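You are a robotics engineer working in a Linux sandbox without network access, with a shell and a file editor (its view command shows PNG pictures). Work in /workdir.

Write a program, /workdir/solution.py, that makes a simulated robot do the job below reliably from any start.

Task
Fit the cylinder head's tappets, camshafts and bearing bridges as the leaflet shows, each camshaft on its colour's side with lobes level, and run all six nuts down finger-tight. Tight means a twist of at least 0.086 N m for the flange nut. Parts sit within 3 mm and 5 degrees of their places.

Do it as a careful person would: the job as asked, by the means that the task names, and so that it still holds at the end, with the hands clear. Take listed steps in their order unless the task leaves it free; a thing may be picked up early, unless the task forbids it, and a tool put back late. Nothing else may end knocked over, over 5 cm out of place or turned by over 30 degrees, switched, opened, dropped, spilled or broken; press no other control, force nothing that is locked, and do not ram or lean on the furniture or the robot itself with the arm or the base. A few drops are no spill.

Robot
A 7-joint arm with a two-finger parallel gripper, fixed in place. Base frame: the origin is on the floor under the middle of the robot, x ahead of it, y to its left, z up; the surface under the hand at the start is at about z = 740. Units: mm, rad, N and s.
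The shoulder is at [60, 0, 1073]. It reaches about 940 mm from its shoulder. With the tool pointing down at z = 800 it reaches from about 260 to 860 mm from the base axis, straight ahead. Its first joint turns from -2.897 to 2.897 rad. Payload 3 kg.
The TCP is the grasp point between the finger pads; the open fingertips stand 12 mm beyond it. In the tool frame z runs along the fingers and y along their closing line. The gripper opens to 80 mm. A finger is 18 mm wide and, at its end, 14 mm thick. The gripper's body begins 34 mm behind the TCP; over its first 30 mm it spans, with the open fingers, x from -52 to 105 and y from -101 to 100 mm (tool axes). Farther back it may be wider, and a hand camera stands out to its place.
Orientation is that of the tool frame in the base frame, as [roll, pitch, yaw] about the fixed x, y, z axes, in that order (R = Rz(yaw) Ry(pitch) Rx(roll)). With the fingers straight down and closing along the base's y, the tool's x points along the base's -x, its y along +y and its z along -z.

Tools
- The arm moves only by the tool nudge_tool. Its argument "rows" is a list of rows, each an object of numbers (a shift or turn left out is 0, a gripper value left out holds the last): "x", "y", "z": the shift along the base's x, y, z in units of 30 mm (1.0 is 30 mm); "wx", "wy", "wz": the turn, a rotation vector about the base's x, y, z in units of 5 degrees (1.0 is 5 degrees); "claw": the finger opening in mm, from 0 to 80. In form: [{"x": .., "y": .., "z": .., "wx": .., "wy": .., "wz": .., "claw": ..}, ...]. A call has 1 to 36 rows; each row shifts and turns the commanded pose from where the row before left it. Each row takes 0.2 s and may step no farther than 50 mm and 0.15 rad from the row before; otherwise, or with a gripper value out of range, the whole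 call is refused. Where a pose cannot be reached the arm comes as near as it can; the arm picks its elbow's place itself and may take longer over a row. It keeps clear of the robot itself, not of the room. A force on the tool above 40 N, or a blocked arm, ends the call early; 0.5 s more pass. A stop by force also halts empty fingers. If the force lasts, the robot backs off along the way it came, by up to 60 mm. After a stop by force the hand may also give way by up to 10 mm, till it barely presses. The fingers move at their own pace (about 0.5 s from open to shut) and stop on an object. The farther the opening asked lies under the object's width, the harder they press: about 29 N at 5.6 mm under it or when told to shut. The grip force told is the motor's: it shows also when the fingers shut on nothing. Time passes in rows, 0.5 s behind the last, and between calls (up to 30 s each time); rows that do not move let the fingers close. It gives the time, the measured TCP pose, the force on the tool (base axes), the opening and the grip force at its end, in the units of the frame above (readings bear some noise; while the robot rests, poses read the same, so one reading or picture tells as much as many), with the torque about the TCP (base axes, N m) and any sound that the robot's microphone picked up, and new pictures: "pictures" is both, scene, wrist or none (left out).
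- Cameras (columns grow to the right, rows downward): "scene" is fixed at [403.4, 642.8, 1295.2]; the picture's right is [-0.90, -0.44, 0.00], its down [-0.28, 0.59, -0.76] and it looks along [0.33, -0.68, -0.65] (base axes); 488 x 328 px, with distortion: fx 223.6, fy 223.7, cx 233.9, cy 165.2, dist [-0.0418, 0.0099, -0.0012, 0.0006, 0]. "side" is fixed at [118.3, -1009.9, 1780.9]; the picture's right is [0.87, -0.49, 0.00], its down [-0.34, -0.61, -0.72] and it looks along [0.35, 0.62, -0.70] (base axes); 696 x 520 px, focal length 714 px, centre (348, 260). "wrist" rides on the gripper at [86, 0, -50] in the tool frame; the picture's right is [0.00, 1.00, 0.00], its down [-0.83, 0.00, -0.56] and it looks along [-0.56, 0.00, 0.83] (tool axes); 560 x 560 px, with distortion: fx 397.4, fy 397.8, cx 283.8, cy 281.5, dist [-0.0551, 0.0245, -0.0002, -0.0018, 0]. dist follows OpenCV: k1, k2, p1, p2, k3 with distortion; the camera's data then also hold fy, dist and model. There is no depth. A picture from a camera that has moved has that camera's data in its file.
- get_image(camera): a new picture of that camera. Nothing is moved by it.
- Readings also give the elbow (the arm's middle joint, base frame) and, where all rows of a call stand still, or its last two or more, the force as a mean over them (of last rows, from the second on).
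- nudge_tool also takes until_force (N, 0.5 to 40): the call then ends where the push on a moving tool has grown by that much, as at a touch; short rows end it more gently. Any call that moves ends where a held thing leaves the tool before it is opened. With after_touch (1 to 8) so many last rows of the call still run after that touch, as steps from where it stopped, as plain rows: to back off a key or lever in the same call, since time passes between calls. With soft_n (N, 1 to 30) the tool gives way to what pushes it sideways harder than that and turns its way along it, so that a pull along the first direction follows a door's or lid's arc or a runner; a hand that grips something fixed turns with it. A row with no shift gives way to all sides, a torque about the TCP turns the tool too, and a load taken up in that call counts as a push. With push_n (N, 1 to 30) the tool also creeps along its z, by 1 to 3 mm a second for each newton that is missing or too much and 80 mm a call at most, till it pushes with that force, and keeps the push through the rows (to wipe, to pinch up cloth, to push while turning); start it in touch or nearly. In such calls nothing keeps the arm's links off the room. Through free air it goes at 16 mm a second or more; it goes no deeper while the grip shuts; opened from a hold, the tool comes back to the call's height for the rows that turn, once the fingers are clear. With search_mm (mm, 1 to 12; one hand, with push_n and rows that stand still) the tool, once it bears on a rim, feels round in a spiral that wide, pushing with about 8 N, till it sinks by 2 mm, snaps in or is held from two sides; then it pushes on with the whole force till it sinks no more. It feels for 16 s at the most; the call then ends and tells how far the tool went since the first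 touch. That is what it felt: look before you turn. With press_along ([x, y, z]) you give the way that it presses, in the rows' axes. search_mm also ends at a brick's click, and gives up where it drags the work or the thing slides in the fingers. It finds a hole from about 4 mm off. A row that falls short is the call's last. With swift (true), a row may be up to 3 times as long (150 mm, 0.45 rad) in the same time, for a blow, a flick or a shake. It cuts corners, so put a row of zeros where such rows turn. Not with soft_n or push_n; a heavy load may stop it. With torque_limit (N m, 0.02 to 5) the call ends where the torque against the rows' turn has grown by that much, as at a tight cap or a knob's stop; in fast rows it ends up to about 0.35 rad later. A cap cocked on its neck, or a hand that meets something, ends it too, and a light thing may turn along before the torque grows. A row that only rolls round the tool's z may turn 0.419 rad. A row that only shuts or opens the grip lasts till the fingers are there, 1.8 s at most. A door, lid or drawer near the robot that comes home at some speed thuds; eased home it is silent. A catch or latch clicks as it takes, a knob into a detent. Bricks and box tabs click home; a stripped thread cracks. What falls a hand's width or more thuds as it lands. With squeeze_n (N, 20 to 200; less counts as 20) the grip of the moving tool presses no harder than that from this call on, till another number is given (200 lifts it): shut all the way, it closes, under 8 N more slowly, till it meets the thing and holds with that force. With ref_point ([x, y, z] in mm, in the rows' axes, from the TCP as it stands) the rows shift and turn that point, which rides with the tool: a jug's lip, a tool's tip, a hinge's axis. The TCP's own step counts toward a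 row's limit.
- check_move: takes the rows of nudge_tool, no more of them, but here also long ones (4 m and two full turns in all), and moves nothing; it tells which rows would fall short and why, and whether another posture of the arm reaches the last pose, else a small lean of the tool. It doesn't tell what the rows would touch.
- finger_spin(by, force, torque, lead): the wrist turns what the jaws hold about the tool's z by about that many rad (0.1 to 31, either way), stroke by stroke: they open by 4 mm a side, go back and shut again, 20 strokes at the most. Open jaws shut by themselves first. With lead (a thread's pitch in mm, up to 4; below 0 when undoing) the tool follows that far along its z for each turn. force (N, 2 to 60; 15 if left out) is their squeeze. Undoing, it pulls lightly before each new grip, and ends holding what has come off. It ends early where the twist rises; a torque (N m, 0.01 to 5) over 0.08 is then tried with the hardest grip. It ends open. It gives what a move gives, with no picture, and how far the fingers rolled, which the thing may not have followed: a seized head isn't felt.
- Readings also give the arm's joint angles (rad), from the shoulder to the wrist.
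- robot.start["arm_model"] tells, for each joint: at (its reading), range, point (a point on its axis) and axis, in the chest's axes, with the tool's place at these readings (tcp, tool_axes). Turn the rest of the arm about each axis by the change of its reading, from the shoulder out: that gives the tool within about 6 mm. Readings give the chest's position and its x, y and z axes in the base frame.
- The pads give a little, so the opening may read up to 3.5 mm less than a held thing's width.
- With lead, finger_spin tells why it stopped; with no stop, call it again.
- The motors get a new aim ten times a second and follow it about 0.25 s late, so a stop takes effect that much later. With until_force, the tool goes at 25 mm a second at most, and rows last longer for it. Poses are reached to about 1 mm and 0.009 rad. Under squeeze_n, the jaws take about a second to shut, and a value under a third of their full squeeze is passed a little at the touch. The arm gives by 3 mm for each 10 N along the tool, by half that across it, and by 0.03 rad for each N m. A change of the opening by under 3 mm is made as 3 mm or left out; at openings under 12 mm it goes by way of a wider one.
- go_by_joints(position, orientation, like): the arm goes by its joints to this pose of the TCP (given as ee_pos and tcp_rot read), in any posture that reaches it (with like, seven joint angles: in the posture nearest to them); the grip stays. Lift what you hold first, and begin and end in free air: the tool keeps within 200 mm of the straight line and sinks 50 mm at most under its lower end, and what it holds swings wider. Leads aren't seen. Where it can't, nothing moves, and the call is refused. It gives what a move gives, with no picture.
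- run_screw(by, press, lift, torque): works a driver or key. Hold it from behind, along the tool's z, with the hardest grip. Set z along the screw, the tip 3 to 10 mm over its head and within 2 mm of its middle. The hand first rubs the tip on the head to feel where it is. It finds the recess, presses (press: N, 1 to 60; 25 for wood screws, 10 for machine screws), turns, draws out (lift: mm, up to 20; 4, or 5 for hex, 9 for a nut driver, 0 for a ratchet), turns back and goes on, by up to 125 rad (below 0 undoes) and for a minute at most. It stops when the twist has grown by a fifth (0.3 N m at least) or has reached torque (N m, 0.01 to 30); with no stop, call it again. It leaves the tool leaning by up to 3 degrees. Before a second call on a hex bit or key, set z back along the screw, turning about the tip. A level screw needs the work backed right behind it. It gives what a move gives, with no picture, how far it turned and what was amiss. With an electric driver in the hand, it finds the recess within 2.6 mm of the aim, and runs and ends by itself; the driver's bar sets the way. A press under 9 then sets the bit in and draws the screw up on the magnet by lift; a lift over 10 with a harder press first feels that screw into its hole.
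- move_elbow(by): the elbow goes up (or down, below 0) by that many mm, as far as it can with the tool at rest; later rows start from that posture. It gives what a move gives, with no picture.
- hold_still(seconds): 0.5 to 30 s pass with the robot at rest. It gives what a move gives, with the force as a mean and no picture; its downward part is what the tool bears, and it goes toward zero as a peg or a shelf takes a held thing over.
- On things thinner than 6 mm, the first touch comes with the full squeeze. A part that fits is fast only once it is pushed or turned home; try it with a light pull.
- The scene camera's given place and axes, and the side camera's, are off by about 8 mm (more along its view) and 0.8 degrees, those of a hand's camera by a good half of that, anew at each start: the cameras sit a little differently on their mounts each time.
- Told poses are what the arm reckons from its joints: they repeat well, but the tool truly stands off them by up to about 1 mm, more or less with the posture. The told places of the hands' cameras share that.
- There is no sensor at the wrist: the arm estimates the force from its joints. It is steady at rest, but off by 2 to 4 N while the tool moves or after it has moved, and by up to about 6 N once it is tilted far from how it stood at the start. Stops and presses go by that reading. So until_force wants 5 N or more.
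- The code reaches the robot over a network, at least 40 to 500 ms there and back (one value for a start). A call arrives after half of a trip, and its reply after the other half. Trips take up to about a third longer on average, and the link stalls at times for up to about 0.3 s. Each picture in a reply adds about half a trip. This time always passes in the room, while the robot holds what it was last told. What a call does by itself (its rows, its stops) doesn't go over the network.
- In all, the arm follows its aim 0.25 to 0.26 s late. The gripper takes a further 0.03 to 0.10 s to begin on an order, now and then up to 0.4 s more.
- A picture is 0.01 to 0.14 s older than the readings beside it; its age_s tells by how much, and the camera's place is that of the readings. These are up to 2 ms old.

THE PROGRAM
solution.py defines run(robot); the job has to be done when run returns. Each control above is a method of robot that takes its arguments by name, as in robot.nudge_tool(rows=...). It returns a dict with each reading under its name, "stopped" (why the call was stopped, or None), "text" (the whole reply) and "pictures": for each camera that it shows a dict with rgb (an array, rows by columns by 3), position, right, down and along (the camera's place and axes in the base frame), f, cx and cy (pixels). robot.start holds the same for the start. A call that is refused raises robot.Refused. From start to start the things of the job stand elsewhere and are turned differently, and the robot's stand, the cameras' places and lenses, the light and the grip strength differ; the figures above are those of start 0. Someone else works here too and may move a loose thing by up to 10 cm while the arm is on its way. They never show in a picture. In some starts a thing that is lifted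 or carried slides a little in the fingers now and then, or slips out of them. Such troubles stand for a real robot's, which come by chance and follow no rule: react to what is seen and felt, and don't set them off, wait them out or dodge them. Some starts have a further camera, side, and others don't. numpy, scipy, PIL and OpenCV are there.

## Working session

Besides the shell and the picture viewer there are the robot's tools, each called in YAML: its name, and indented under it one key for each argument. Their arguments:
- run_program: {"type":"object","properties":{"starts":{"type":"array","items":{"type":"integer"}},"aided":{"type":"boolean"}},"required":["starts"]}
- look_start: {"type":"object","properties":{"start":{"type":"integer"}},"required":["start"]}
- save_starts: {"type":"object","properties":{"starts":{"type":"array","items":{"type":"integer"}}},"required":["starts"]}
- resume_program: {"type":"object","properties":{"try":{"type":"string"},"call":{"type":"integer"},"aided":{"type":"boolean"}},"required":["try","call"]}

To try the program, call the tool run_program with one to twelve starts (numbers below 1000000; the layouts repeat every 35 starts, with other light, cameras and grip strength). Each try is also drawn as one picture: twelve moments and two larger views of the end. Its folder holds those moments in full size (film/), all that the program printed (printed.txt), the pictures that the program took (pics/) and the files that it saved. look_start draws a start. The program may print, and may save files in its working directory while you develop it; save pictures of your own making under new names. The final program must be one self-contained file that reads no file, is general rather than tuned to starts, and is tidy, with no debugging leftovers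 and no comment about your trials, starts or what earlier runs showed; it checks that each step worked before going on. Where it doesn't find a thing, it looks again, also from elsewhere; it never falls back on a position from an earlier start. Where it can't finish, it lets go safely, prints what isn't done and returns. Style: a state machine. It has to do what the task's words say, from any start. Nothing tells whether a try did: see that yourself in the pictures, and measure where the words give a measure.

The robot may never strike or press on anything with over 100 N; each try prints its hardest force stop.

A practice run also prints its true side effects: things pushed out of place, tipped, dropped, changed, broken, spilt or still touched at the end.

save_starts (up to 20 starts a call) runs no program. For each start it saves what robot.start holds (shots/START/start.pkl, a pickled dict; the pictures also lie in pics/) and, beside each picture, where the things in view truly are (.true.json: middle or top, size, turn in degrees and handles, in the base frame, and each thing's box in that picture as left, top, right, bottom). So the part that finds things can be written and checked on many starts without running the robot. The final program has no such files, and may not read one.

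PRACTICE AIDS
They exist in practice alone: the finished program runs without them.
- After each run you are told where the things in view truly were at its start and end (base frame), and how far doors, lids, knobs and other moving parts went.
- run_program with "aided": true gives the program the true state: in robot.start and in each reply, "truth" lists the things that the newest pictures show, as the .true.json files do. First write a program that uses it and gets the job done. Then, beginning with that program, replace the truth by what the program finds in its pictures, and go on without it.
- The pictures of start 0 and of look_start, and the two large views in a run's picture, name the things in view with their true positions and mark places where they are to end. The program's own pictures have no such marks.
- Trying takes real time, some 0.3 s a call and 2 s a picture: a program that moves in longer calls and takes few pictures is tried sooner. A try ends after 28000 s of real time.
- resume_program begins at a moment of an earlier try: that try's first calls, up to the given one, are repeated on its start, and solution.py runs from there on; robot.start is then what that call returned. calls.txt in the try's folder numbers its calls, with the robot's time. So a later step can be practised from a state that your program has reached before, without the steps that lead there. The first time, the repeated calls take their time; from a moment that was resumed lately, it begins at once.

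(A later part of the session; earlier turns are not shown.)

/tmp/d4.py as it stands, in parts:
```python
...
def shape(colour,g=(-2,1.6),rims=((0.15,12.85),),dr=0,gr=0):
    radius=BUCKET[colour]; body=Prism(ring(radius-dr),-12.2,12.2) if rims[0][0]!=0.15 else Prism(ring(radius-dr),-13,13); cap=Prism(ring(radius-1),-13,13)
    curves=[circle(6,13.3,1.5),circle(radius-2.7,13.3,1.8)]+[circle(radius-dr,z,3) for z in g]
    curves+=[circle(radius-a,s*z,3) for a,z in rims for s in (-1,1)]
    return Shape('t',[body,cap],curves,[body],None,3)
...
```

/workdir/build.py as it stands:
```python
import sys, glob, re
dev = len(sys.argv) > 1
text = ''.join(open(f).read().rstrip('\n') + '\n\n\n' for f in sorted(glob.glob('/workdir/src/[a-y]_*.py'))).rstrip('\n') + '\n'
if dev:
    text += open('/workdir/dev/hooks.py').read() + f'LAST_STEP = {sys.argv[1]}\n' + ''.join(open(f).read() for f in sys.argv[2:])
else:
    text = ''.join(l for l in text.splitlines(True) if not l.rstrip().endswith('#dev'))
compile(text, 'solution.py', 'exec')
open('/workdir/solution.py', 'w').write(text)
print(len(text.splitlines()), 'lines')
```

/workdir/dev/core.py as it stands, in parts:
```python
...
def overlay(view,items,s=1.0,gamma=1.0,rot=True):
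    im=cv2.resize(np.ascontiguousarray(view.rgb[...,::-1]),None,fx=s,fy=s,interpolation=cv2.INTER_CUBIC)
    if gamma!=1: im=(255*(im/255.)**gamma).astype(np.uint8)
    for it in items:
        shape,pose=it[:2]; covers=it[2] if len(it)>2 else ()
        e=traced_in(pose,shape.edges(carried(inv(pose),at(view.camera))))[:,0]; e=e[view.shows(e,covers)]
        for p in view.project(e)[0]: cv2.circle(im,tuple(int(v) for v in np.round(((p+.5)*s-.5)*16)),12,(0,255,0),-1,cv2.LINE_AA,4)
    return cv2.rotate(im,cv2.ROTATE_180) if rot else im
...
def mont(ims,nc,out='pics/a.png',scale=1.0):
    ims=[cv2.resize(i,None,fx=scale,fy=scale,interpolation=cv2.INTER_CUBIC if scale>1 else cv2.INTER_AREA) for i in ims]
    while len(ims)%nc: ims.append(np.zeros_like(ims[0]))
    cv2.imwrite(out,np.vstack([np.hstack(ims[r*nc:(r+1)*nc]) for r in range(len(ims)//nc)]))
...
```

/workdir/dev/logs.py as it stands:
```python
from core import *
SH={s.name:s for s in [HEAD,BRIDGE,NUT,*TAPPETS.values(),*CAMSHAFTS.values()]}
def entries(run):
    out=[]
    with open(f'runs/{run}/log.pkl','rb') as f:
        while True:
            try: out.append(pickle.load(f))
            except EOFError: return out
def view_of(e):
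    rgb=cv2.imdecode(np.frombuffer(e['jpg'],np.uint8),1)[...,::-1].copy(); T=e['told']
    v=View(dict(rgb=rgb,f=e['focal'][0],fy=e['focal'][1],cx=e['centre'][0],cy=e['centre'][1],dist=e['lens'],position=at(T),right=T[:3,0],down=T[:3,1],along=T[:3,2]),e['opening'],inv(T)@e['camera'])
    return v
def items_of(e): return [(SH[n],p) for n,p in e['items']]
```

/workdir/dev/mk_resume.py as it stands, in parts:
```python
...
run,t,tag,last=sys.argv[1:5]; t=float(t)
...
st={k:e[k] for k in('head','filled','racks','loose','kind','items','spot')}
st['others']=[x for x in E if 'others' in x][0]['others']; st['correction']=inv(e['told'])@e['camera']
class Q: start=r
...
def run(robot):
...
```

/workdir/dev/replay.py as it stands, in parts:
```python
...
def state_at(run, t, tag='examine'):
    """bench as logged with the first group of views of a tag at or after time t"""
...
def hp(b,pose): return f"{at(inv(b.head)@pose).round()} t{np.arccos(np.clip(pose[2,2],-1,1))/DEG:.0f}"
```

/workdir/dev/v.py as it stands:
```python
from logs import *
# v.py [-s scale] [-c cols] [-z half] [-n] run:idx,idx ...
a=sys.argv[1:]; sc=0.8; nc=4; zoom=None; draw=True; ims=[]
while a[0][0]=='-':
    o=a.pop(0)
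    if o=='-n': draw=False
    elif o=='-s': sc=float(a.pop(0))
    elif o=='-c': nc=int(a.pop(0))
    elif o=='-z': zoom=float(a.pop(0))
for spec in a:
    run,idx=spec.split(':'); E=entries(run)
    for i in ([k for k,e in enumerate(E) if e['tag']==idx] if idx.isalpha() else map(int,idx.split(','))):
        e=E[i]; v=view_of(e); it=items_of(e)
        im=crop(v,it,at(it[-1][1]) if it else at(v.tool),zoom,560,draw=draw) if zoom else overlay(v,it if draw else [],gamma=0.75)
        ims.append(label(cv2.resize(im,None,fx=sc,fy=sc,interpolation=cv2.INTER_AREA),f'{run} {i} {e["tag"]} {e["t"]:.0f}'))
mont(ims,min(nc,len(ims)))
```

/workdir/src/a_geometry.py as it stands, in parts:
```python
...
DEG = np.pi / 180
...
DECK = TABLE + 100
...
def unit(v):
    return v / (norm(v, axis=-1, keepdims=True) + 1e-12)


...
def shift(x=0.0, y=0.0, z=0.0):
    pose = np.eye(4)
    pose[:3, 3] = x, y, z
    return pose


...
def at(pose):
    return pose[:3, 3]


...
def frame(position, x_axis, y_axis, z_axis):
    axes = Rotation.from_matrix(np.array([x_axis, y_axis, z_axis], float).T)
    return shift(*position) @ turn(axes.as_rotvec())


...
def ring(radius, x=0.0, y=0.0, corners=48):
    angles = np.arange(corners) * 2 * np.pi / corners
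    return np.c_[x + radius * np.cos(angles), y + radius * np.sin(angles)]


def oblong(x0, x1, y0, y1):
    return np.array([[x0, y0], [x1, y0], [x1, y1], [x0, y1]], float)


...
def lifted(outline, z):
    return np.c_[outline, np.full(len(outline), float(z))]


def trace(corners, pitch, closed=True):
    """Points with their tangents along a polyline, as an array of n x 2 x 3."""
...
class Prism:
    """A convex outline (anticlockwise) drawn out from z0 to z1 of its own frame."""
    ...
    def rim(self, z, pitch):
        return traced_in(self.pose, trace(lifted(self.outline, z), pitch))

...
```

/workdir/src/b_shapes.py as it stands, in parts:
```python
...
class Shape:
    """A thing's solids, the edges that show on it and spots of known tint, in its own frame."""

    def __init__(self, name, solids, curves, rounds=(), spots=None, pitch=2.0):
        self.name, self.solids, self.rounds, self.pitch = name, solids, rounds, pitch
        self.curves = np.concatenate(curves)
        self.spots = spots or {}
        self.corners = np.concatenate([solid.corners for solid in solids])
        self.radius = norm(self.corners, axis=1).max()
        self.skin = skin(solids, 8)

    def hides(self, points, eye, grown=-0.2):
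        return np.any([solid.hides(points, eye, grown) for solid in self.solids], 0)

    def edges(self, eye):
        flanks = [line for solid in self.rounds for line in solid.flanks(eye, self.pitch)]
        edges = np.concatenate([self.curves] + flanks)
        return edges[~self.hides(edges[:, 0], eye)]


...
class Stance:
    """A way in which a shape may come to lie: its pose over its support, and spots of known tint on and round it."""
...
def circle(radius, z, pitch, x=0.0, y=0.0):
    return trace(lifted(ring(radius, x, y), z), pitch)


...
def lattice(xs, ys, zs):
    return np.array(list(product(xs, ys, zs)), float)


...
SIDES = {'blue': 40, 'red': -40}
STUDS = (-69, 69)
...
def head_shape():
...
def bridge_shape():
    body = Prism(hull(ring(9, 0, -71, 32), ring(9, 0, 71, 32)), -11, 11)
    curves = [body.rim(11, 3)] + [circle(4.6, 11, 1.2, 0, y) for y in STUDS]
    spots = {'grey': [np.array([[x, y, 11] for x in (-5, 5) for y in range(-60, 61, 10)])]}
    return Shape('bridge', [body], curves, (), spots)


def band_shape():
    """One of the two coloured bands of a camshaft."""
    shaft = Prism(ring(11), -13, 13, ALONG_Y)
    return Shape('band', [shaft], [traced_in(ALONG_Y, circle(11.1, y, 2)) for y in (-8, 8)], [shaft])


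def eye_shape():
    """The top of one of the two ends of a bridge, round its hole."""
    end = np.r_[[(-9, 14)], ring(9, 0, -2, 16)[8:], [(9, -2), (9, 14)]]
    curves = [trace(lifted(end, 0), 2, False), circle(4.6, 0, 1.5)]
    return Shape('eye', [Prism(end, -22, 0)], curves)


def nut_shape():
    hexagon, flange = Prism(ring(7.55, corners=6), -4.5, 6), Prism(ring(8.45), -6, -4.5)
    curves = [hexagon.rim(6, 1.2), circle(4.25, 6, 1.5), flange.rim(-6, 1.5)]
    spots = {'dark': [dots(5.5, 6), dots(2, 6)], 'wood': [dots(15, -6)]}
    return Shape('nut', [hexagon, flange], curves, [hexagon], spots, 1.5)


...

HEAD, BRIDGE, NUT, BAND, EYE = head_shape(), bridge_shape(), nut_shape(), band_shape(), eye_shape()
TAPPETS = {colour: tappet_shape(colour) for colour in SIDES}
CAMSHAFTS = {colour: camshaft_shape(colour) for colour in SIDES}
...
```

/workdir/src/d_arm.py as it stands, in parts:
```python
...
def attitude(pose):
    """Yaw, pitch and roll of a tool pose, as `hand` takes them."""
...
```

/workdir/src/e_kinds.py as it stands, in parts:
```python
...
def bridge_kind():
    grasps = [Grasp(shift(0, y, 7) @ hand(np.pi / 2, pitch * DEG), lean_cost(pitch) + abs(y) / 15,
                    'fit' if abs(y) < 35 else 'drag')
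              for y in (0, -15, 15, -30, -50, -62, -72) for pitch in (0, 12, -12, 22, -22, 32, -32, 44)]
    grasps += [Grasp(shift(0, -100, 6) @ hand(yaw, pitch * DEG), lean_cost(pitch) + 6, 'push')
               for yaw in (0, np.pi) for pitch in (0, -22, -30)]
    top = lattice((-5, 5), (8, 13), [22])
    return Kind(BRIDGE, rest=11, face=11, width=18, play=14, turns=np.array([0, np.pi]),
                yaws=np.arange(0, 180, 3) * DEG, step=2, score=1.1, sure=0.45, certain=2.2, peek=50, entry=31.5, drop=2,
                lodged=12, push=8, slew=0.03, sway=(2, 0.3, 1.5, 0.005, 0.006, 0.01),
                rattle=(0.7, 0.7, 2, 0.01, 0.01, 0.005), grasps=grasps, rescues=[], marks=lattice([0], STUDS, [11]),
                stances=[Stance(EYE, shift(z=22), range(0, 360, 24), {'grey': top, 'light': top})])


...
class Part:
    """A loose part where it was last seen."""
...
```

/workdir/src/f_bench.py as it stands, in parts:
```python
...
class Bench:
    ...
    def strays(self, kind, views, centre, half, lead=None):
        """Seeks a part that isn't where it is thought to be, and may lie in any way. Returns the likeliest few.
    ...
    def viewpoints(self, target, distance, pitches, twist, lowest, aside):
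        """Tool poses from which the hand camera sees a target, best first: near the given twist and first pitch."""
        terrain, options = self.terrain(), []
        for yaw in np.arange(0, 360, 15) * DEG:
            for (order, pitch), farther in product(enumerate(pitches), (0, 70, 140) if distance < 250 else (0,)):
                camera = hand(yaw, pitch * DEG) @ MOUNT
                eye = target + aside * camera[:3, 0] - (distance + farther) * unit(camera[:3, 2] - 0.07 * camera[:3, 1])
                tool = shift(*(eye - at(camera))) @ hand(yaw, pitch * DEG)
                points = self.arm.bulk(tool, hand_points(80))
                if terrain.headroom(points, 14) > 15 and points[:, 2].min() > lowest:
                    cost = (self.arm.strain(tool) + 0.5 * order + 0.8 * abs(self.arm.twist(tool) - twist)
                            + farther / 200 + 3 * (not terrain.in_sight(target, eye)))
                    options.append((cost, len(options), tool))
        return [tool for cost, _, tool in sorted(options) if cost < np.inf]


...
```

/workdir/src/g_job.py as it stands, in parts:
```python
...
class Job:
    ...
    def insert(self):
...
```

resume_program:
  try: "023_start420"
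  call: 187

```text
start 420: the program ran to its end; ended at 521 s after 131 calls; force stops 0; side effects: none; picture: runs/025_start420/film.png
truly, at the start (base frame, mm): blue inlet camshaft middle [601.0, -408.0, 781.0], turned -79.0 degrees; wide bucket tappet middle [521.0, 308.0, 753.0], turned -87.0 degrees; wide bucket tappet middle [619.0, 159.0, 753.0], turned -91.0 degrees; wide bucket tappet middle [665.0, 240.0, 753.0], turned -89.0 degrees; wide bucket tappet middle [703.0, 45.0, 753.0], turned -86.0 degrees; red exhaust camshaft middle [673.0, -393.0, 781.0], turned -79.0 degrees; narrow bucket tappet middle [611.0, 221.0, 753.0], turned -95.0 degrees; narrow bucket tappet middle [653.0, 78.0, 753.0], turned -75.0 degrees; narrow bucket tappet middle [617.0, 302.0, 753.0], turned -92.0 degrees; narrow bucket tappet middle [721.0, 176.0, 753.0], turned -94.0 degrees; bearing bridge middle [492.0, 245.0, 751.0], turned -75.0 degrees; bearing bridge middle [439.0, 183.0, 751.0], turned -94.0 degrees; bearing bridge middle [492.0, 110.0, 751.0], turned -68.0 degrees; flange nut middle [378.0, -260.0, 746.0], turned -85.0 degrees; flange nut middle [520.0, -257.0, 746.0], turned -87.0 degrees; flange nut middle [460.0, -312.0, 746.0], turned -55.0 degrees
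truly, at the end (base frame, mm): blue inlet camshaft middle [601.0, -408.0, 781.0], turned -79.0 degrees; wide bucket tappet middle [615.0, -131.0, 835.0], turned -130.0 degrees; wide bucket tappet middle [615.0, -69.0, 835.0], turned -107.0 degrees; wide bucket tappet middle [615.0, -31.0, 835.0], turned -178.0 degrees; wide bucket tappet middle [615.0, -169.0, 835.0], turned -176.0 degrees; red exhaust camshaft middle [673.0, -393.0, 781.0], turned -79.0 degrees; narrow bucket tappet middle [535.0, -131.0, 835.0], turned 43.0 degrees; narrow bucket tappet middle [535.0, -169.0, 835.0], turned -83.0 degrees; narrow bucket tappet middle [535.0, -31.0, 835.0], turned -137.0 degrees; narrow bucket tappet middle [535.0, -69.0, 835.0], turned -123.0 degrees; bearing bridge middle [492.0, 245.0, 751.0], turned -75.0 degrees; bearing bridge middle [439.0, 183.0, 751.0], turned -94.0 degrees; bearing bridge middle [492.0, 110.0, 751.0], turned -68.0 degrees; flange nut middle [378.0, -260.0, 746.0], turned -85.0 degrees; flange nut middle [520.0, -257.0, 746.0], turned -87.0 degrees; flange nut middle [460.0, -312.0, 746.0], turned -55.0 degrees
Not done: the blue camshaft at [ 0. 40.] mm from the middle of the head.
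Not done: the red camshaft at [  0. -40.] mm from the middle of the head.
Not done: the bridge at [-100.    0.] mm from the middle of the head.
Not done: the bridge at [0. 0.] mm from the middle of the head.
Not done: the bridge at [100.   0.] mm from the middle of the head.
Not done: the nut at [  0. -69.] mm from the middle of the head.
Not done: the nut at [ 0. 69.] mm from the middle of the head.
Not done: the nut at [-100.  -69.] mm from the middle of the head.
Not done: the nut at [-100.   69.] mm from the middle of the head.
Not done: the nut at [100. -69.] mm from the middle of the head.
Not done: the nut at [100.  69.] mm from the middle of the head.
```

```bash
cd /workdir && ./n 025_start420 300 620 170 | grep -vE "align|settled| head q|^[0-9]+ # |have nut" | head -50
```

```text
317 pressed [0.3 0. -2. ] [0.7, 2.2, 3.7]
320 wiped [1. -0.6 -7. ] [0.3, -1.1, 1.4]
336 have red tappet 2 [-179. 78.]1.53
336 leads q0.54 s2.24 [-142. 49. -87.] t94 | q0.32 s1.71 [-191. 85. -88.] t4 | q0.38 s1.55 [-91. 73. 36.] t90 | q0.24 s1.51 [-58. 65. 13.] t176 | q0.20 s1.50 [-276. -70. 
361 squared [0.117, -0.353, -0.007, 2.147, -0.003, 1.344, -0.792]
369 examined q0.58 s2.42 [-144.8 47.3 -86.4] t91 | q0.29 s1.51 [-97.5 93.3 -12.2] t180 | q0.29 s1.47 [-97.4 73.7 37.6] t89 | q0.20 s1.26 [-97.9 41. 26.4] t90
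369 move red tappet [-144.8 47.3 -86. ] aside c25.1 [72. 44. -0.] -> aside 90 [-245. 70. -86.] [-120. 44. -0.]
380 peek q0.62 [-0. -0.2 0.3][0.1 -1.3 -0. ]
384 down 0.00 [-0.9 -0.1 -1. ][0.2 0.3 0.1]
386 grip 35.00 27.40
387 held red tappet q0.51 [-0.3 0.6 -1.6][0.1 -0.6 -0. ] w 35.00
391 held red tappet q0.38 [-0.8 0.6 -1.5][0.1 -1.1 -0. ] w 35.00
395 set down [-0.2 -0.4 0.1][-0.2 0.2 0.2] [1.1, 2.8, -0.6]
410 examined q0.71 s2.78 [-244.5 69.1 -85.9] t90
410 move red tappet [-244.5 69.1 -86. ] aside c7.0 [-59.5 -28. 0. ] -> aside 0 [-245. 70. -84.2] [150. 49. -0.]
415 peek q0.88 [-0.5 -0.2 0.5][-0.1 -0.4 -0. ]
419 down 0.00 [-0.1 -0.2 0.5][0.2 0. 0. ]
420 grip 26.90 27.40
421 held red tappet q0.96 [1.3 0.2 -0.2][0. 1.4 -0. ] w 26.90
426 held red tappet q0.90 [1.3 0.2 -0.5][-0. 0. -0.] w 26.90
430 set down [-0.8 -1.1 -0.3][0.2 0.2 -0.1] [-1.5, 1.2, 5.5]
447 examined q0.76 s3.12 [-244.4 70.3 -87.5] t0
447 move red tappet [-244.4 70.3 -87. ] fit c1.0 [-59.4 -0. 0. ] -> [31. -40. -5.] [0. -0. -0.]
451 peek q0.80 [-0.2 0.7 0.4][0. 0. -0.]
455 down 0.00 [-1.3 0.8 0.2][0.1 -0. -0.3]
457 grip 26.60 27.20
458 held red tappet q0.84 [0.8 0.3 0.2][0.1 -0.5 -0. ] w 26.60
464 held red tappet q0.88 [0.4 0.4 1.5][0.2 -1.7 -0. ] w 26.90
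465 held red tappet q0.86 [0.2 0.3 1.7][0.2 -1.7 -0. ] w 26.90
468 insert gap 8.52 [1.2 0.3 -8.5][0. 0.3 -0.1] [0.3, 1.2, -0.6]
470 verify red tappet q0.95 [-0.1 0.1 0.2][-0.3 -0.6 0. ] 
470 move red tappet [-178.6 77.9 -87. ] fit c1.3 [-75. -0. -0.] -> [69. -40. -5.] [0. -0. -0.]
475 peek q0.22 [3.9 3.8 -0.6][0. 0. 0.]
475 MISSED red tappet [-178.6 77.9 -87. ]
487 leads 
487 move red tappet [-184.1 83.7 -87. ] fit c2.6 [-75. -0. -0.] -> [69. -40. -5.] [0. -0. -0.]
500 peek q0.80 [0.2 0.8 0.4][0. 0. 0.]
504 down 0.00 [-0.1 0.4 1. ][0.2 0.1 -0.3]
506 grip 26.90 26.50
507 held red tappet q0.84 [0.6 0.3 0.1][-0.1 -0.6 0. ] w 26.90
512 held red tappet q0.85 [0.5 0.3 0.2][-0. -0.6 0. ] w 26.90
513 held red tappet q0.83 [0.5 0.3 0.2][-0.1 -0.6 0. ] w 26.90
514 held red tappet q0.85 [0.4 0.3 0.2][-0.1 -0.7 0. ] w 26.90
517 insert gap 8.30 [1.1 0.8 -8.3][-0.2 -0. -0.5] [0.2, 1.6, -0.3]
519 verify red tappet q0.88 [-0.1 -0.1 0.2][-0.1 -0.4 0. ] 
```

```bash
cd /workdir && python3 dev/mk_resume.py 023_start430 686 examine 5
```

```text
2100 lines
[['379', '686.4', 's', 'nudge_tool'], ['380', '686.5', 's', 'get_image']]
```

resume_program:
  try: "023_start430"
  call: 380

```text
start 430: the program ran to its end; ended at 1097 s after 163 calls; force stops 0; side effects: none; picture: runs/026_start430/film.png
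truly, at the start (base frame, mm): blue inlet camshaft middle [797.0, 132.0, 781.0], turned -45.0 degrees; wide bucket tappet middle [491.0, 686.0, 753.0], turned -47.0 degrees; wide bucket tappet middle [441.0, 495.0, 753.0], turned -44.0 degrees; wide bucket tappet middle [543.0, 725.0, 753.0], turned -37.0 degrees; wide bucket tappet middle [585.0, 592.0, 753.0], turned -56.0 degrees; red exhaust camshaft middle [850.0, 184.0, 781.0], turned -45.0 degrees; narrow bucket tappet middle [443.0, 632.0, 753.0], turned -35.0 degrees; narrow bucket tappet middle [524.0, 476.0, 753.0], turned -54.0 degrees; narrow bucket tappet middle [376.0, 621.0, 753.0], turned -66.0 degrees; narrow bucket tappet middle [552.0, 520.0, 753.0], turned -76.0 degrees; bearing bridge middle [299.0, 514.0, 751.0], turned -44.0 degrees; bearing bridge middle [323.0, 447.0, 751.0], turned -46.0 degrees; bearing bridge middle [442.0, 378.0, 751.0], turned -58.0 degrees; flange nut middle [664.0, 46.0, 746.0], turned -14.0 degrees; flange nut middle [714.0, -20.0, 746.0], turned -47.0 degrees; flange nut middle [803.0, -45.0, 746.0], turned -61.0 degrees
truly, at the end (base frame, mm): blue inlet camshaft middle [639.0, 372.0, 864.0], turned -45.0 degrees; wide bucket tappet middle [669.0, 342.0, 835.0], turned 39.0 degrees; wide bucket tappet middle [598.0, 413.0, 835.0], turned -119.0 degrees; wide bucket tappet middle [696.0, 315.0, 835.0], turned -111.0 degrees; wide bucket tappet middle [625.0, 386.0, 835.0], turned -118.0 degrees; red exhaust camshaft middle [436.0, 660.0, 761.0], turned 0.0 degrees; narrow bucket tappet middle [568.0, 329.0, 835.0], turned -66.0 degrees; narrow bucket tappet middle [639.0, 259.0, 835.0], turned -70.0 degrees; narrow bucket tappet middle [613.0, 286.0,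 835.0], turned -96.0 degrees; narrow bucket tappet middle [542.0, 356.0, 835.0], turned 180.0 degrees; bearing bridge middle [318.0, 507.0, 751.0], turned -55.0 degrees; bearing bridge middle [417.0, 465.0, 751.0], turned -48.0 degrees; bearing bridge middle [496.0, 559.0, 751.0], turned 61.0 degrees; flange nut middle [664.0, 46.0, 746.0], turned -14.0 degrees; flange nut middle [714.0, -20.0, 746.0], turned -47.0 degrees; flange nut middle [803.0, -45.0, 746.0], turned -61.0 degrees
Not done: the red camshaft at [  0. -40.] mm from the middle of the head.
Not done: the bridge at [-100.    0.] mm from the middle of the head.
Not done: the bridge at [0. 0.] mm from the middle of the head.
Not done: the bridge at [100.   0.] mm from the middle of the head.
Not done: the nut at [  0. -69.] mm from the middle of the head.
Not done: the nut at [ 0. 69.] mm from the middle of the head.
Not done: the nut at [-100.  -69.] mm from the middle of the head.
Not done: the nut at [-100.   69.] mm from the middle of the head.
Not done: the nut at [100. -69.] mm from the middle of the head.
Not done: the nut at [100.  69.] mm from the middle of the head.
```

```bash
cd /workdir && ./n 026_start430 0 2000 150 | grep -vE "align|settled| head q|^[0-9]+ # |have nut|held|grip|down 0" | head -50
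```

```text
692 verify blue camshaft q0.64 [0.1 -0.1 0. ][0.1 0. 0.1] 
694 verify red camshaft q0.22 [-1.1 0.4 2.7][2.5 -0.4 -0.1] 
705 examined q0.59 s2.27 [10.4 -40.2 28.6] t37 | q0.19 s1.38 [-0.9 -40.1 24.3] t4 | q0.20 s1.30 [21.1 -43.2 35.4] t33
741 verify blue camshaft q0.61 [0.1 -0.1 0. ][-0.4 -0.1 0.1] 
741 move bridge [0.3 0.2 39.1] fit c5.9 [44.9 2.2 1.9] -> aside 0.0 [-245. 70. -89.] [-165. -0. 0.]
745 peek q0.84 [-0.4 -0.7 0.6][-0.6 -0.1 0.1]
763 set down [-0. -1.1 -0.2][0. -0.1 -0.7] [0.5, -1.3, 1.1]
777 examined q0.76 s3.09 [-244.6 71.5 -89.2] t1 | q0.12 s1.46 [-205.9 26.4 -88.8] t1 | q0.11 s1.41 [-273.3 -4.8 -89.3] t0 | q0.14 s1.36 [-135.2 69.1 -
777 move red camshaft [10.4 -40.2 28.6] aside c7.5 [-44.6 2.9 -14.8] -> aside 0 [-350. 105. -79.5] [44.2 3.9 22. ]
791 peek q0.61 [0.3 -0.3 0. ][0.1 0.2 0.1]
800 LOST red camshaft [11.2 -40.5 89.1]
814 have red camshaft 1 
814 have bridge 3 [-234. -51.]2.89 [-245. 71.]3.09
814 leads q0.56 s2.22 [12. -40. 29.] t29
854 examined q0.58 s2.24 [11.3 -40.2 28.9] t25 | q0.23 s1.46 [-0.8 -40.1 27.6] t1 | q0.21 s1.29 [10.5 -45.4 41.1] t91 | q0.18 s1.24 [23.4 -44.5 38.4] 
890 verify blue camshaft q0.68 [0.2 -0.2 -0.1][0.6 -0. 0.1] 
890 move red camshaft [11.3 -40.2 28.9] aside c6.6 [134.8 -2.7 2.5] -> aside 0 [-350. 105. -79.5] [-135.8 -3.9 -22. ]
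893 peek q0.64 [-0.3 -0.1 0.1][0. 0.3 0.4]
911 set down [0.8 -0.3 0.6][0. 0. -0.1] [-0.3, -0.8, -4.8]
914 examined 
948 have red camshaft 1 
948 leads q0.64 s2.34 [-351. 108. -80.] t8
948 examined 
1012 have red camshaft 1 
1012 leads q0.62 s2.31 [-350. 108. -80.] t7
1012 examined 
1066 have red camshaft 1 
1066 leads q0.63 s2.35 [-351. 108. -81.] t7 | q0.24 s1.51 [-359. 102. -90.] t55
1066 examined 
1066 examined 
```

```bash
cd /workdir && ./n 026_start430 777 802 150 | grep -v '# '; ./n 026_start430 890 916 150| grep -v '# '; cat > dev/t_vp.py <<'EOF'
from replay import *
b,G,kind=state_at('026_start430',948,'search')
lead=Part(kind,G[0]['items'][-1][1],fallen=True); print(hp(b,lead.pose), at(lead.pose)); b.loose.append(lead)
r=kind.shape.radius
for tw in (115,0,-115):
    vs=b.viewpoints(at(lead.pose),150+1.1*r,(4,14,24,34),tw*DEG,DECK+60+r/2,0); print(len(vs),[(np.array(attitude(v))/DEG).round() for v in vs[:3]])
print(r, DECK+60+r/2)
EOF
python3 dev/t_vp.py
```

```text
777 examined q0.76 s3.09 [-244.6 71.5 -89.2] t1 | q0.12 s1.46 [-205.9 26.4 -88.8] t1 | q0.11 s1.41 [-273.3 -4.8 -89.3] t0 | q0.14 s1.36 [-135.2 69.1 -
777 move red camshaft [10.4 -40.2 28.6] aside c7.5 [-44.6 2.9 -14.8] -> aside 0 [-350. 105. -79.5] [44.2 3.9 22. ]
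791 peek q0.61 [0.3 -0.3 0. ][0.1 0.2 0.1]
796 down 0.00 [-0.5 0.3 1. ][-0.1 -0.1 0.3]
797 settled [0.6 -0.4 -0. ][-0.2 -0.2 0.3]
798 grip 21.40 41.30
800 STOP stopped in row 7: the held thing left the tool; the commanded pose is now the measured one [565.1, 334.2, 935.9] [-0.8, 1.2, 2.0]
800 LOST red camshaft [11.2 -40.5 89.1]
890 head q0.58 [-0.3 -0.4 0. ][0. 0. -0.]
890 verify blue camshaft q0.68 [0.2 -0.2 -0.1][0.6 -0. 0.1] 
890 move red camshaft [11.3 -40.2 28.9] aside c6.6 [134.8 -2.7 2.5] -> aside 0 [-350. 105. -79.5] [-135.8 -3.9 -22. ]
893 peek q0.64 [-0.3 -0.1 0.1][0. 0.3 0.4]
898 down 0.00 [0.5 -1. -0.3][0. 0. 0.]
899 settled [-0.7 0. -0.3][0. 0. 0.]
900 grip 21.40 41.10
902 held red camshaft q0.55 [0.4 0.2 -0.2][0.7 -0.2 -0. ] w 21.40
907 held red camshaft q0.78 [-0.1 0.1 0.1][0.7 -0.3 -0.1] w 21.40
911 set down [0.8 -0.3 0.6][0. 0. -0.1] [-0.3, -0.8, -4.8]
914 examined Traceback (most recent call last):
  File "/workdir/dev/t_vp.py", line 2, in <module>
    b,G,kind=state_at('026_start430',948,'search')
             ~~~~~~~~^^^^^^^^^^^^^^^^^^^^^^^^^^^^^
  File "/workdir/dev/replay.py", line 18, in state_at
    b=Bench(arm,e['head']); b.others=[x for x in E if 'others' in x][0]['others']
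                                     ~~~~~~~~~~~~~~~~~~~~~~~~~~~~~~~^^^
IndexError: list index out of range
```

```bash
cd /workdir && sed -i "s/b.others=\[x for x in E if 'others' in x\]\[0\]\['others'\]/b.others=others_of(run)/" dev/replay.py && cat >> dev/replay.py <<'EOF'
def others_of(run):
    import glob
    for d in sorted(glob.glob('runs/*_'+run.split('_')[1]), key=lambda d: (d[5:] != run, d[5:] > run, -int(d[5:8]))):
        try: return [x for x in entries(d[5:]) if 'others' in x][0]['others']
        except (IndexError, FileNotFoundError): pass
EOF
sed -i "s/st\['others'\]=\[x for x in E if 'others' in x\]\[0\]\['others'\]/st['others']=others_of(run)/" dev/mk_resume.py; python3 dev/t_vp.py
```

```text
[-351.  108.  -80.] t8 [447.92 659.36 759.97]
0 []
0 []
0 []
135.04166023860935 967.5208301193047
```

```bash
cd /workdir && python3 - <<'EOF'
import sys; sys.path.insert(0,'dev'); from ed import sub
sub('f_bench.py','if distance < 250 else','if distance < 300 else')
EOF
python3 dev/t_vp.py; python3 dev/mk_resume.py 023_start430 686 examine 5
```

```text
[-351.  108.  -80.] t8 [447.92 659.36 759.97]
65 [array([-150.,   14.,   -0.]), array([-135.,   14.,    0.]), array([-165.,   14.,   -0.])]
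65 [array([105.,   4.,  -0.]), array([90.,  4.,  0.]), array([120.,   4.,   0.])]
65 [array([0., 4., 0.]), array([15.,  4., -0.]), array([-15.,   4.,   0.])]
135.04166023860935 967.5208301193047
2100 lines
[['379', '686.4', 's', 'nudge_tool'], ['380', '686.5', 's', 'get_image']]
```

resume_program:
  try: "023_start430"
  call: 380

```text
start 430: the program ran to its end; ended at 1684 s after 390 calls; force stops 0; side effects: none; picture: runs/027_start430/film.png
truly, at the start (base frame, mm): blue inlet camshaft middle [797.0, 132.0, 781.0], turned -45.0 degrees; wide bucket tappet middle [491.0, 686.0, 753.0], turned -47.0 degrees; wide bucket tappet middle [441.0, 495.0, 753.0], turned -44.0 degrees; wide bucket tappet middle [543.0, 725.0, 753.0], turned -37.0 degrees; wide bucket tappet middle [585.0, 592.0, 753.0], turned -56.0 degrees; red exhaust camshaft middle [850.0, 184.0, 781.0], turned -45.0 degrees; narrow bucket tappet middle [443.0, 632.0, 753.0], turned -35.0 degrees; narrow bucket tappet middle [524.0, 476.0, 753.0], turned -54.0 degrees; narrow bucket tappet middle [376.0, 621.0, 753.0], turned -66.0 degrees; narrow bucket tappet middle [552.0, 520.0, 753.0], turned -76.0 degrees; bearing bridge middle [299.0, 514.0, 751.0], turned -44.0 degrees; bearing bridge middle [323.0, 447.0, 751.0], turned -46.0 degrees; bearing bridge middle [442.0, 378.0, 751.0], turned -58.0 degrees; flange nut middle [664.0, 46.0, 746.0], turned -14.0 degrees; flange nut middle [714.0, -20.0, 746.0], turned -47.0 degrees; flange nut middle [803.0, -45.0, 746.0], turned -61.0 degrees
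truly, at the end (base frame, mm): blue inlet camshaft middle [639.0, 372.0, 864.0], turned -45.0 degrees; wide bucket tappet middle [669.0, 342.0, 835.0], turned 39.0 degrees; wide bucket tappet middle [598.0, 413.0, 835.0], turned -119.0 degrees; wide bucket tappet middle [696.0, 315.0, 835.0], turned -111.0 degrees; wide bucket tappet middle [625.0, 386.0, 835.0], turned -118.0 degrees; red exhaust camshaft middle [582.0, 316.0, 864.0], turned -45.0 degrees; narrow bucket tappet middle [568.0, 329.0, 835.0], turned -66.0 degrees; narrow bucket tappet middle [613.0, 286.0, 835.0], turned -96.0 degrees; narrow bucket tappet middle [542.0, 356.0, 835.0], turned 180.0 degrees; bearing bridge middle [619.0, 336.0, 875.0], turned -45.0 degrees; bearing bridge middle [689.0, 265.0, 875.0], turned 135.0 degrees; bearing bridge middle [490.0, 550.0, 749.0], turned -136.0 degrees; flange nut middle [664.0, 46.0, 746.0], turned -14.0 degrees; flange nut middle [714.0, -20.0, 746.0], turned -47.0 degrees; flange nut middle [803.0, -45.0, 746.0], turned -61.0 degrees; flange nut middle [633.0, 141.0, 746.0], turned -44.0 degrees
Not done: the bridge at [-100.    0.] mm from the middle of the head.
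Not done: the nut at [  0. -69.] mm from the middle of the head.
Not done: the nut at [ 0. 69.] mm from the middle of the head.
Not done: the nut at [-100.  -69.] mm from the middle of the head.
Not done: the nut at [-100.   69.] mm from the middle of the head.
Not done: the nut at [100. -69.] mm from the middle of the head.
Not done: the nut at [100.  69.] mm from the middle of the head.
```

```bash
cd /workdir && ./n 027_start430 770 2000 130 | grep -vE "align|settled| head q|^[0-9]+ # |have nut|held|grip|down 0" | head -50
```

```text
776 have bridge 3 [-234. -51.]2.89
776 leads q0.47 s2.49 [-234. -64. -88.] t1 | q0.40 s2.24 [-331. -87. -80.] t2 | q0.29 s1.93 [-329. -75. -81.] t9 | q0.30 s1.92 [-2
817 examined q0.49 s2.54 [-234.8 -64.3 -88.8] t1 | q0.14 s1.57 [-281.6 -72.1 -90. ] t1 | q0.15 s1.52 [-270.2 20.9 -89.3] t0 | q0.1
831 verify blue camshaft q0.65 [0.2 -0.3 0.1][0.9 -0. 0.1] 
831 move red camshaft [10.4 -39.8 29.4] aside c7.5 [135.6 -2.7 18. ] -> aside 0 [-280. 70. -79.5] [-165.8 -3.9 -22. ]
834 peek q0.62 [-0.3 -0.1 -0.2][0.5 0.3 0.2]
841 LOST red camshaft [10.6 -39.7 66.5]
857 have red camshaft 1 
857 have bridge 3 [-234. -51.]2.89 [-235. -64.]2.54
857 leads q0.59 s2.28 [11. -40. 29.] t36 | q0.19 s1.41 [5. -41. 43.] t66 | q0.16 s1.34 [18. -41. 42.] t84
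897 examined q0.64 s2.08 [11. -40.1 28.9] t35 | q0.24 s1.48 [-1. -40. 27.9] t1
929 verify blue camshaft q0.66 [0.2 -0.2 -0.1][0.5 -0. 0. ] 
929 move red camshaft [11. -40.1 28.9] aside c7.3 [135.4 -2.9 13.3] -> aside 0 [-280. 70. -79.5] [-165.8 -3.9 -22. ]
932 peek q0.63 [-0.5 -0.1 0. ][0.4 0.2 0.2]
952 set down [0.7 -3.2 -9.9][0. 0.1 -0. ] [0.0, 0.2, -7.1]
965 examined q0.60 s2.24 [-281.4 76.8 -71.4] t40
965 move red camshaft [-281.4 76.8 -71.4] fit c5.4 [161.8 -9. 21.2] -> [0. -40. 24.] [-180. -0. -18.]
1001 peek q0.59 [-0.7 0.1 -0.3][0.1 0.1 -0.1]
1021 insert gap -0.57 [-0.7 0. 0.6][0.1 0.1 -0.1] [-2.8, -1.2, 0.4]
1025 verify red camshaft q0.66 [-0.1 0. -0.2][-0.9 0. -0. ] 
1027 verify blue camshaft q0.68 [0.2 -0.3 -0.1][0.3 0. 0.1] 
1029 verify red camshaft q0.66 [-0.2 -0.1 -0.4][0.1 0.1 -0. ] 
1029 move bridge [-234.8 -64.3 -89. ] fit c6.9 [-137.9 22. -0. ] -> [100. 0. 35.] [90. 22. -0.]
1034 peek q0.54 [-0. 2.2 1.8][0. 0. 0.]
1056 insert gap 1.64 [-0.3 0.3 -1.9][-0.2 -0.1 0.1] [-0.2, -0.2, 0.4]
1058 verify bridge q0.82 [0.5 0. 1.1][-1.1 -0.1 -0.1] 
1058 move bridge [-234.2 -51.1 -89. ] drag c10.1 [42.3 -0. -0. ] -> aside 0.0 [-236.6 -101.1 -89. ] [87.3 -0. -0. ]
1064 peek q0.04 [2.5 -1.9 -0.2][0. 0. -1.1]
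1064 MISSED bridge [-234.2 -51.1 -89. ]
1074 squared [0.895, -0.346, 0.0, 2.133, 0.002, 1.353, -0.791]
1080 have bridge 2 
1080 leads q0.63 s2.89 [-334. -92. -88.] t2 | q0.38 s2.20 [-330. -93. -72.] t11 | q0.28 s2.00 [-327. -80. -69.] t11
1122 examined q0.72 s3.03 [-333.9 -91.5 -88.6] t1
1122 move bridge [-333.9 -91.5 -89. ] fit c1.2 [35.3 -0. -0. ] -> [0. 0. 35.] [90. -0. 0.]
1128 peek q0.90 [0. -0.4 0.9][0. 0. -0.2]
1147 insert gap 1.45 [0.2 0.9 -1.5][-0.2 -0.1 0.1] [-0.6, -0.9, 1.8]
1149 verify bridge q0.85 [-0.3 -0.4 1.7][-0.7 -0.2 -0.1] 
1181 have bridge 1 
1181 leads q0.36 s1.92 [2. 17. 42.] t7 | q0.26 s1.85 [-242. 62. -90.] t1 | q0.23 s1.66 [0. 6. 48.] t0 | q0.24 s1.64 [-24. -13. 69.
1223 examined q0.40 s1.60 [1.3 17.6 41.9] t7 | q0.28 s1.56 [-100.4 0.1 38.7] t1 | q0.20 s1.46 [-75. 41.5 32. ] t14 | q0.19 s1.38 [
1248 examined q0.20 s1.21 [-242.3 60.9 -88.3] t2
1269 examined q0.30 s1.60 [-100. 0.3 42.4] t1 | q0.16 s1.43 [-81.7 24.5 29.2] t11 | q0.17 s1.42 [-13.8 59.4 26.4] t24 | q0.19 s1.3
1295 examined q0.22 s1.55 [-0.7 45. 37.5] t32 | q0.25 s1.49 [-101.3 0.3 45.9] t1 | q0.19 s1.48 [-19. 18.7 12.2] t8 | q0.21 s1.42 [
1320 examined q0.22 s1.45 [-101.1 0.4 45.7] t0 | q0.18 s1.44 [19.6 15.2 28.3] t13 | q0.18 s1.43 [-8.7 23. 29.2] t11 | q0.18 s1.42 
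1348 examined q0.14 s1.32 [-55.4 36.8 29.7] t0 | q0.15 s1.30 [-100.1 -0.5 55.2] t0 | q0.12 s1.24 [-99.7 0.1 33.5] t1
1398 have bridge 1 
1398 leads q0.22 s1.61 [-59. -1. 33.] t2 | q0.26 s1.85 [-236. 61. -89.] t1 | q0.17 s1.56 [-3. -6. 58.] t5 | q0.19 s1.55 [-66. -15.
1440 examined q0.15 s1.45 [-69.7 58.9 8.9] t5 | q0.17 s1.41 [-6.4 71.6 38.1] t17 | q0.13 s1.34 [-34.3 34.2 41.8] t33 | q0.13 s1.33
1469 examined q0.28 s1.84 [-241.9 61.2 -87.7] t0
1491 examined q0.38 s1.86 [-11.1 71.8 1.2] t1 | q0.30 s1.69 [3.5 71.7 0.5] t0 | q0.24 s1.58 [-14.1 60.6 28.6] t24 | q0.29 s1.58 [-
```

```bash
cd /workdir; ./n 027_start430 735 780 150 | grep -vE "align|settled| head q|have nut"; ./n 027_start430 1220 1250 60 | grep '# '
```

```text
743 verify blue camshaft q0.62 [0.1 -0.1 -0.1][0.3 -0. 0.1] 
743 # 5 verify
743 move bridge [0.3 0.2 39.1] fit c5.9 [44.9 2.2 1.9] -> aside 0.0 [-245. 70. -89.] [-165. -0. 0.]
748 peek q0.85 [-0.3 -0.3 0.8][-0.8 -0.1 -0. ]
748 # 6 peek
752 down 0.00 [0.2 -0.3 -1.1][0.2 -0. -0.5]
754 grip 17.80 41.30
755 held bridge q0.68 [0.6 0.2 0.1][0. -0.1 0.2] w 17.80
755 # 7 held
760 STOP stopped in row 22: the held thing left the tool; the commanded pose is now the measured one [495.9, 558.4, 811.1] [-0.4, -1.3, -0.2]
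760 SOUND ['heard: thud']
760 LOST bridge [-244.6 70.5 -36.2]
776 # 8 again
776 # 9 again
776 # 10 again
776 have bridge 3 [-234. -51.]2.89
776 leads q0.47 s2.49 [-234. -64. -88.] t1 | q0.40 s2.24 [-331. -87. -80.] t2 | q0.29 s1.93 [-329. -75. -81.] t9 | q0.30 s1.92 [-245. 65. -86.] t6 | q
1223 # 67 examine
1223 # 68 examine
1223 # 69 examine
1248 # 70 examine
1248 # 71 examine
1248 # 72 examine
```

```bash
cd /workdir && python3 dev/v.py -n -s 1 -c 3 027_start430:70,71,72
```

```text
(no output)
```

View /workdir/pics/a.png

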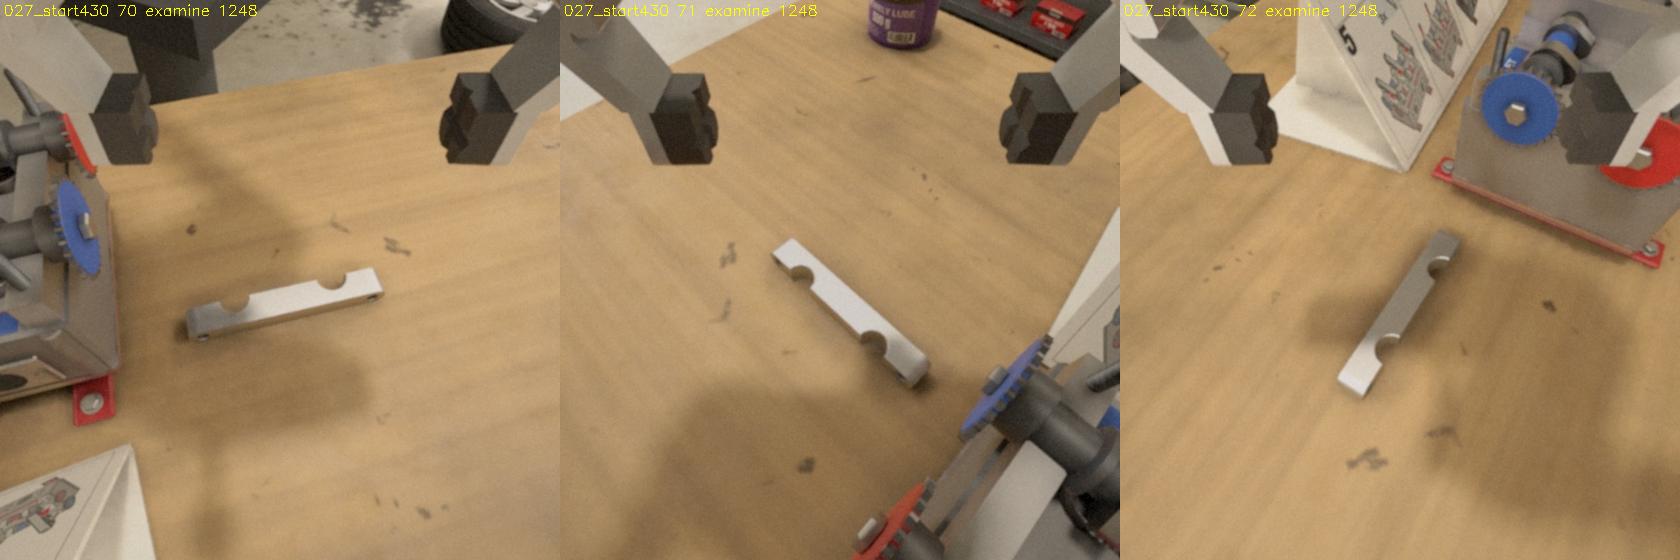

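```bash
cd /workdir && python3 - <<'EOF'
import sys; sys.path.insert(0,'dev'); from ed import sub
sub('b_shapes.py','''    """A thing's solids, the edges that show on it and spots of known tint, in its own frame."""

    def __init__(self, name, solids, curves, rounds=(), spots=None, pitch=2.0):
        self.name, self.solids, self.rounds, self.pitch = name, solids, rounds, pitch
''','''    """A thing's solids, the edges that show on it and spots of known tint, in its own frame.

    `rounds` are solids whose flanks show, and `sides` are (normal, curve) pairs that count only when they face the eye.
    """

    def __init__(self, name, solids, curves, rounds=(), spots=None, pitch=2.0, sides=()):
        self.name, self.solids, self.rounds, self.pitch, self.sides = name, solids, rounds, pitch, sides
''')
sub('b_shapes.py','''        edges = np.concatenate([self.curves] + flanks)
''','''        sides = [curve for normal, curve in self.sides if normal @ unit(eye) > 0.6]
        edges = np.concatenate([self.curves] + flanks + sides)
''')
sub('b_shapes.py','''    return Shape('bridge', [body], curves, (), spots)
''','''    notches = [ring(11.2, y, -11, 24)[12::-1] for y in sorted(SIDES.values())]
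    profile = np.concatenate([[(-80, 11), (-80, -11)], *notches, [(80, -11), (80, 11)]])
    sides = [(side * X, trace(np.c_[side * 9.0 * (np.abs(profile[:, 0]) < 75), profile], 2, False)) for side in (-1, 1)]
    base = [body.rim(-11, 3)] + [circle(4.6, -11, 1.2, 0, y) for y in STUDS]
    base += [trace([(-9, y + edge, -11), (9, y + edge, -11)], 1.5, False) for y in SIDES.values() for edge in (-11.2, 11.2)]
    return Shape('bridge', [body], curves, (), spots, sides=sides + [(-Z, np.concatenate(base))])
''')
sub('b_shapes.py','''def eye_shape():
    """The top of one of the two ends of a bridge, round its hole."""
    end = np.r_[[(-9, 14)], ring(9, 0, -2, 16)[8:], [(9, -2), (9, 14)]]
    curves = [trace(lifted(end, 0), 2, False), circle(4.6, 0, 1.5)]
    return Shape('eye', [Prism(end, -22, 0)], curves)
''','''def eye_shape():
    """One of the two ends of a bridge, round its hole."""
    end = np.r_[[(-9, 14)], ring(9, 0, -2, 16)[8:], [(9, -2), (9, 14)]]
    curves = [trace(lifted(end, 11), 2, False), circle(4.6, 11, 1.5)]
    return Shape('eye', [Prism(end, -11, 11)], curves)


def butt_shape():
    """One of the two ends of a bridge that lies on its side."""
    end = np.roll(oblong(-11, 11, -11, 18), 1, 0)
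    return Shape('butt', [Prism(end, -9, 9)], [trace(lifted(end, 9), 2, False)])
''')
sub('b_shapes.py','''HEAD, BRIDGE, NUT, BAND, EYE = head_shape(), bridge_shape(), nut_shape(), band_shape(), eye_shape()
''','''HEAD, BRIDGE, NUT = head_shape(), bridge_shape(), nut_shape()
BAND, EYE, BUTT = band_shape(), eye_shape(), butt_shape()
''')
sub('e_kinds.py','''    top = lattice((-5, 5), (8, 13), [22])
''','''    stances = [Stance(end, shift(z=half), range(0, 360, 24), dict.fromkeys(('grey', 'light'), lattice((-5, 5), (8, 13), [2 * half])))
               for end, half in ((EYE, 11), (BUTT, 9))]
''')
sub('e_kinds.py','''rescues=[], marks=lattice([0], STUDS, [11]),
                stances=[Stance(EYE, shift(z=22), range(0, 360, 24), {'grey': top, 'light': top})])''','''rescues=[], stances=stances,
                marks=lattice([0], STUDS, [0]), rolls=(0, 90, 180, 270))''')
EOF
cat > dev/t_str.py <<'EOF'
from replay import *
# t_str.py run:t:tag ... : strays as the current code finds them in logged views
ims=[]
for spec in sys.argv[1:]:
    run,t,tag=spec.split(':'); b,G,kind=state_at(run,float(t),tag); vs=[view_of(e) for e in G]; t0=time.time()
    if tag=='examine':
        lead=b.head@shift(*at(inv(b.head)@shift(*G[0]['spot'])))
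        f=b.strays(kind,vs,G[0]['spot'],25+kind.shape.radius,G[0]['items'][0][1] if G[0]['items'] else lead)
    else: f=b.strays(kind,vs,G[0]['spot'],220 if tag=='again' else 480)
    print(spec,f'{time.time()-t0:.0f}s',' | '.join(f'q{p.quality:.2f} s{p.score:.2f} {hp(b,p.pose)}' for p in f[:3]),flush=True)
    if f: ims.append(overlay(vs[0],[(kind.shape,f[0].pose)]))
mont(ims,3)
EOF
python3 dev/t_str.py 027_start430:1248:examine 027_start430:776:again 027_start430:1181:search 023_start430:550:again 023_start430:590:examine 023_start430:686:examine
```

```text
027_start430:1248:examine 13s q0.62 s2.75 [-242.   61.  -91.] t91
027_start430:776:again 42s q0.79 s3.12 [-243.   62.  -92.] t93 | q0.47 s2.50 [-234.  -64.  -88.] t1 | q0.30 s2.14 [-251.   65.  -82.] t177
027_start430:1181:search 181s q0.71 s2.97 [-242.   61.  -91.] t89 | q0.19 s1.72 [-123.   64.  -43.] t91
023_start430:550:again 31s q0.53 s2.67 [-334.  -92.  -88.] t0
023_start430:590:examine 15s q0.70 s2.91 [-234.  -51.  -89.] t1 | q0.15 s1.66 [-188.  -73.  -91.] t0
023_start430:686:examine 19s q0.66 s2.32 [ 0.  0. 39.] t3 | q0.22 s1.58 [-11.  75.  42.] t90 | q0.21 s1.54 [ 7. 64. 19.] t90
```

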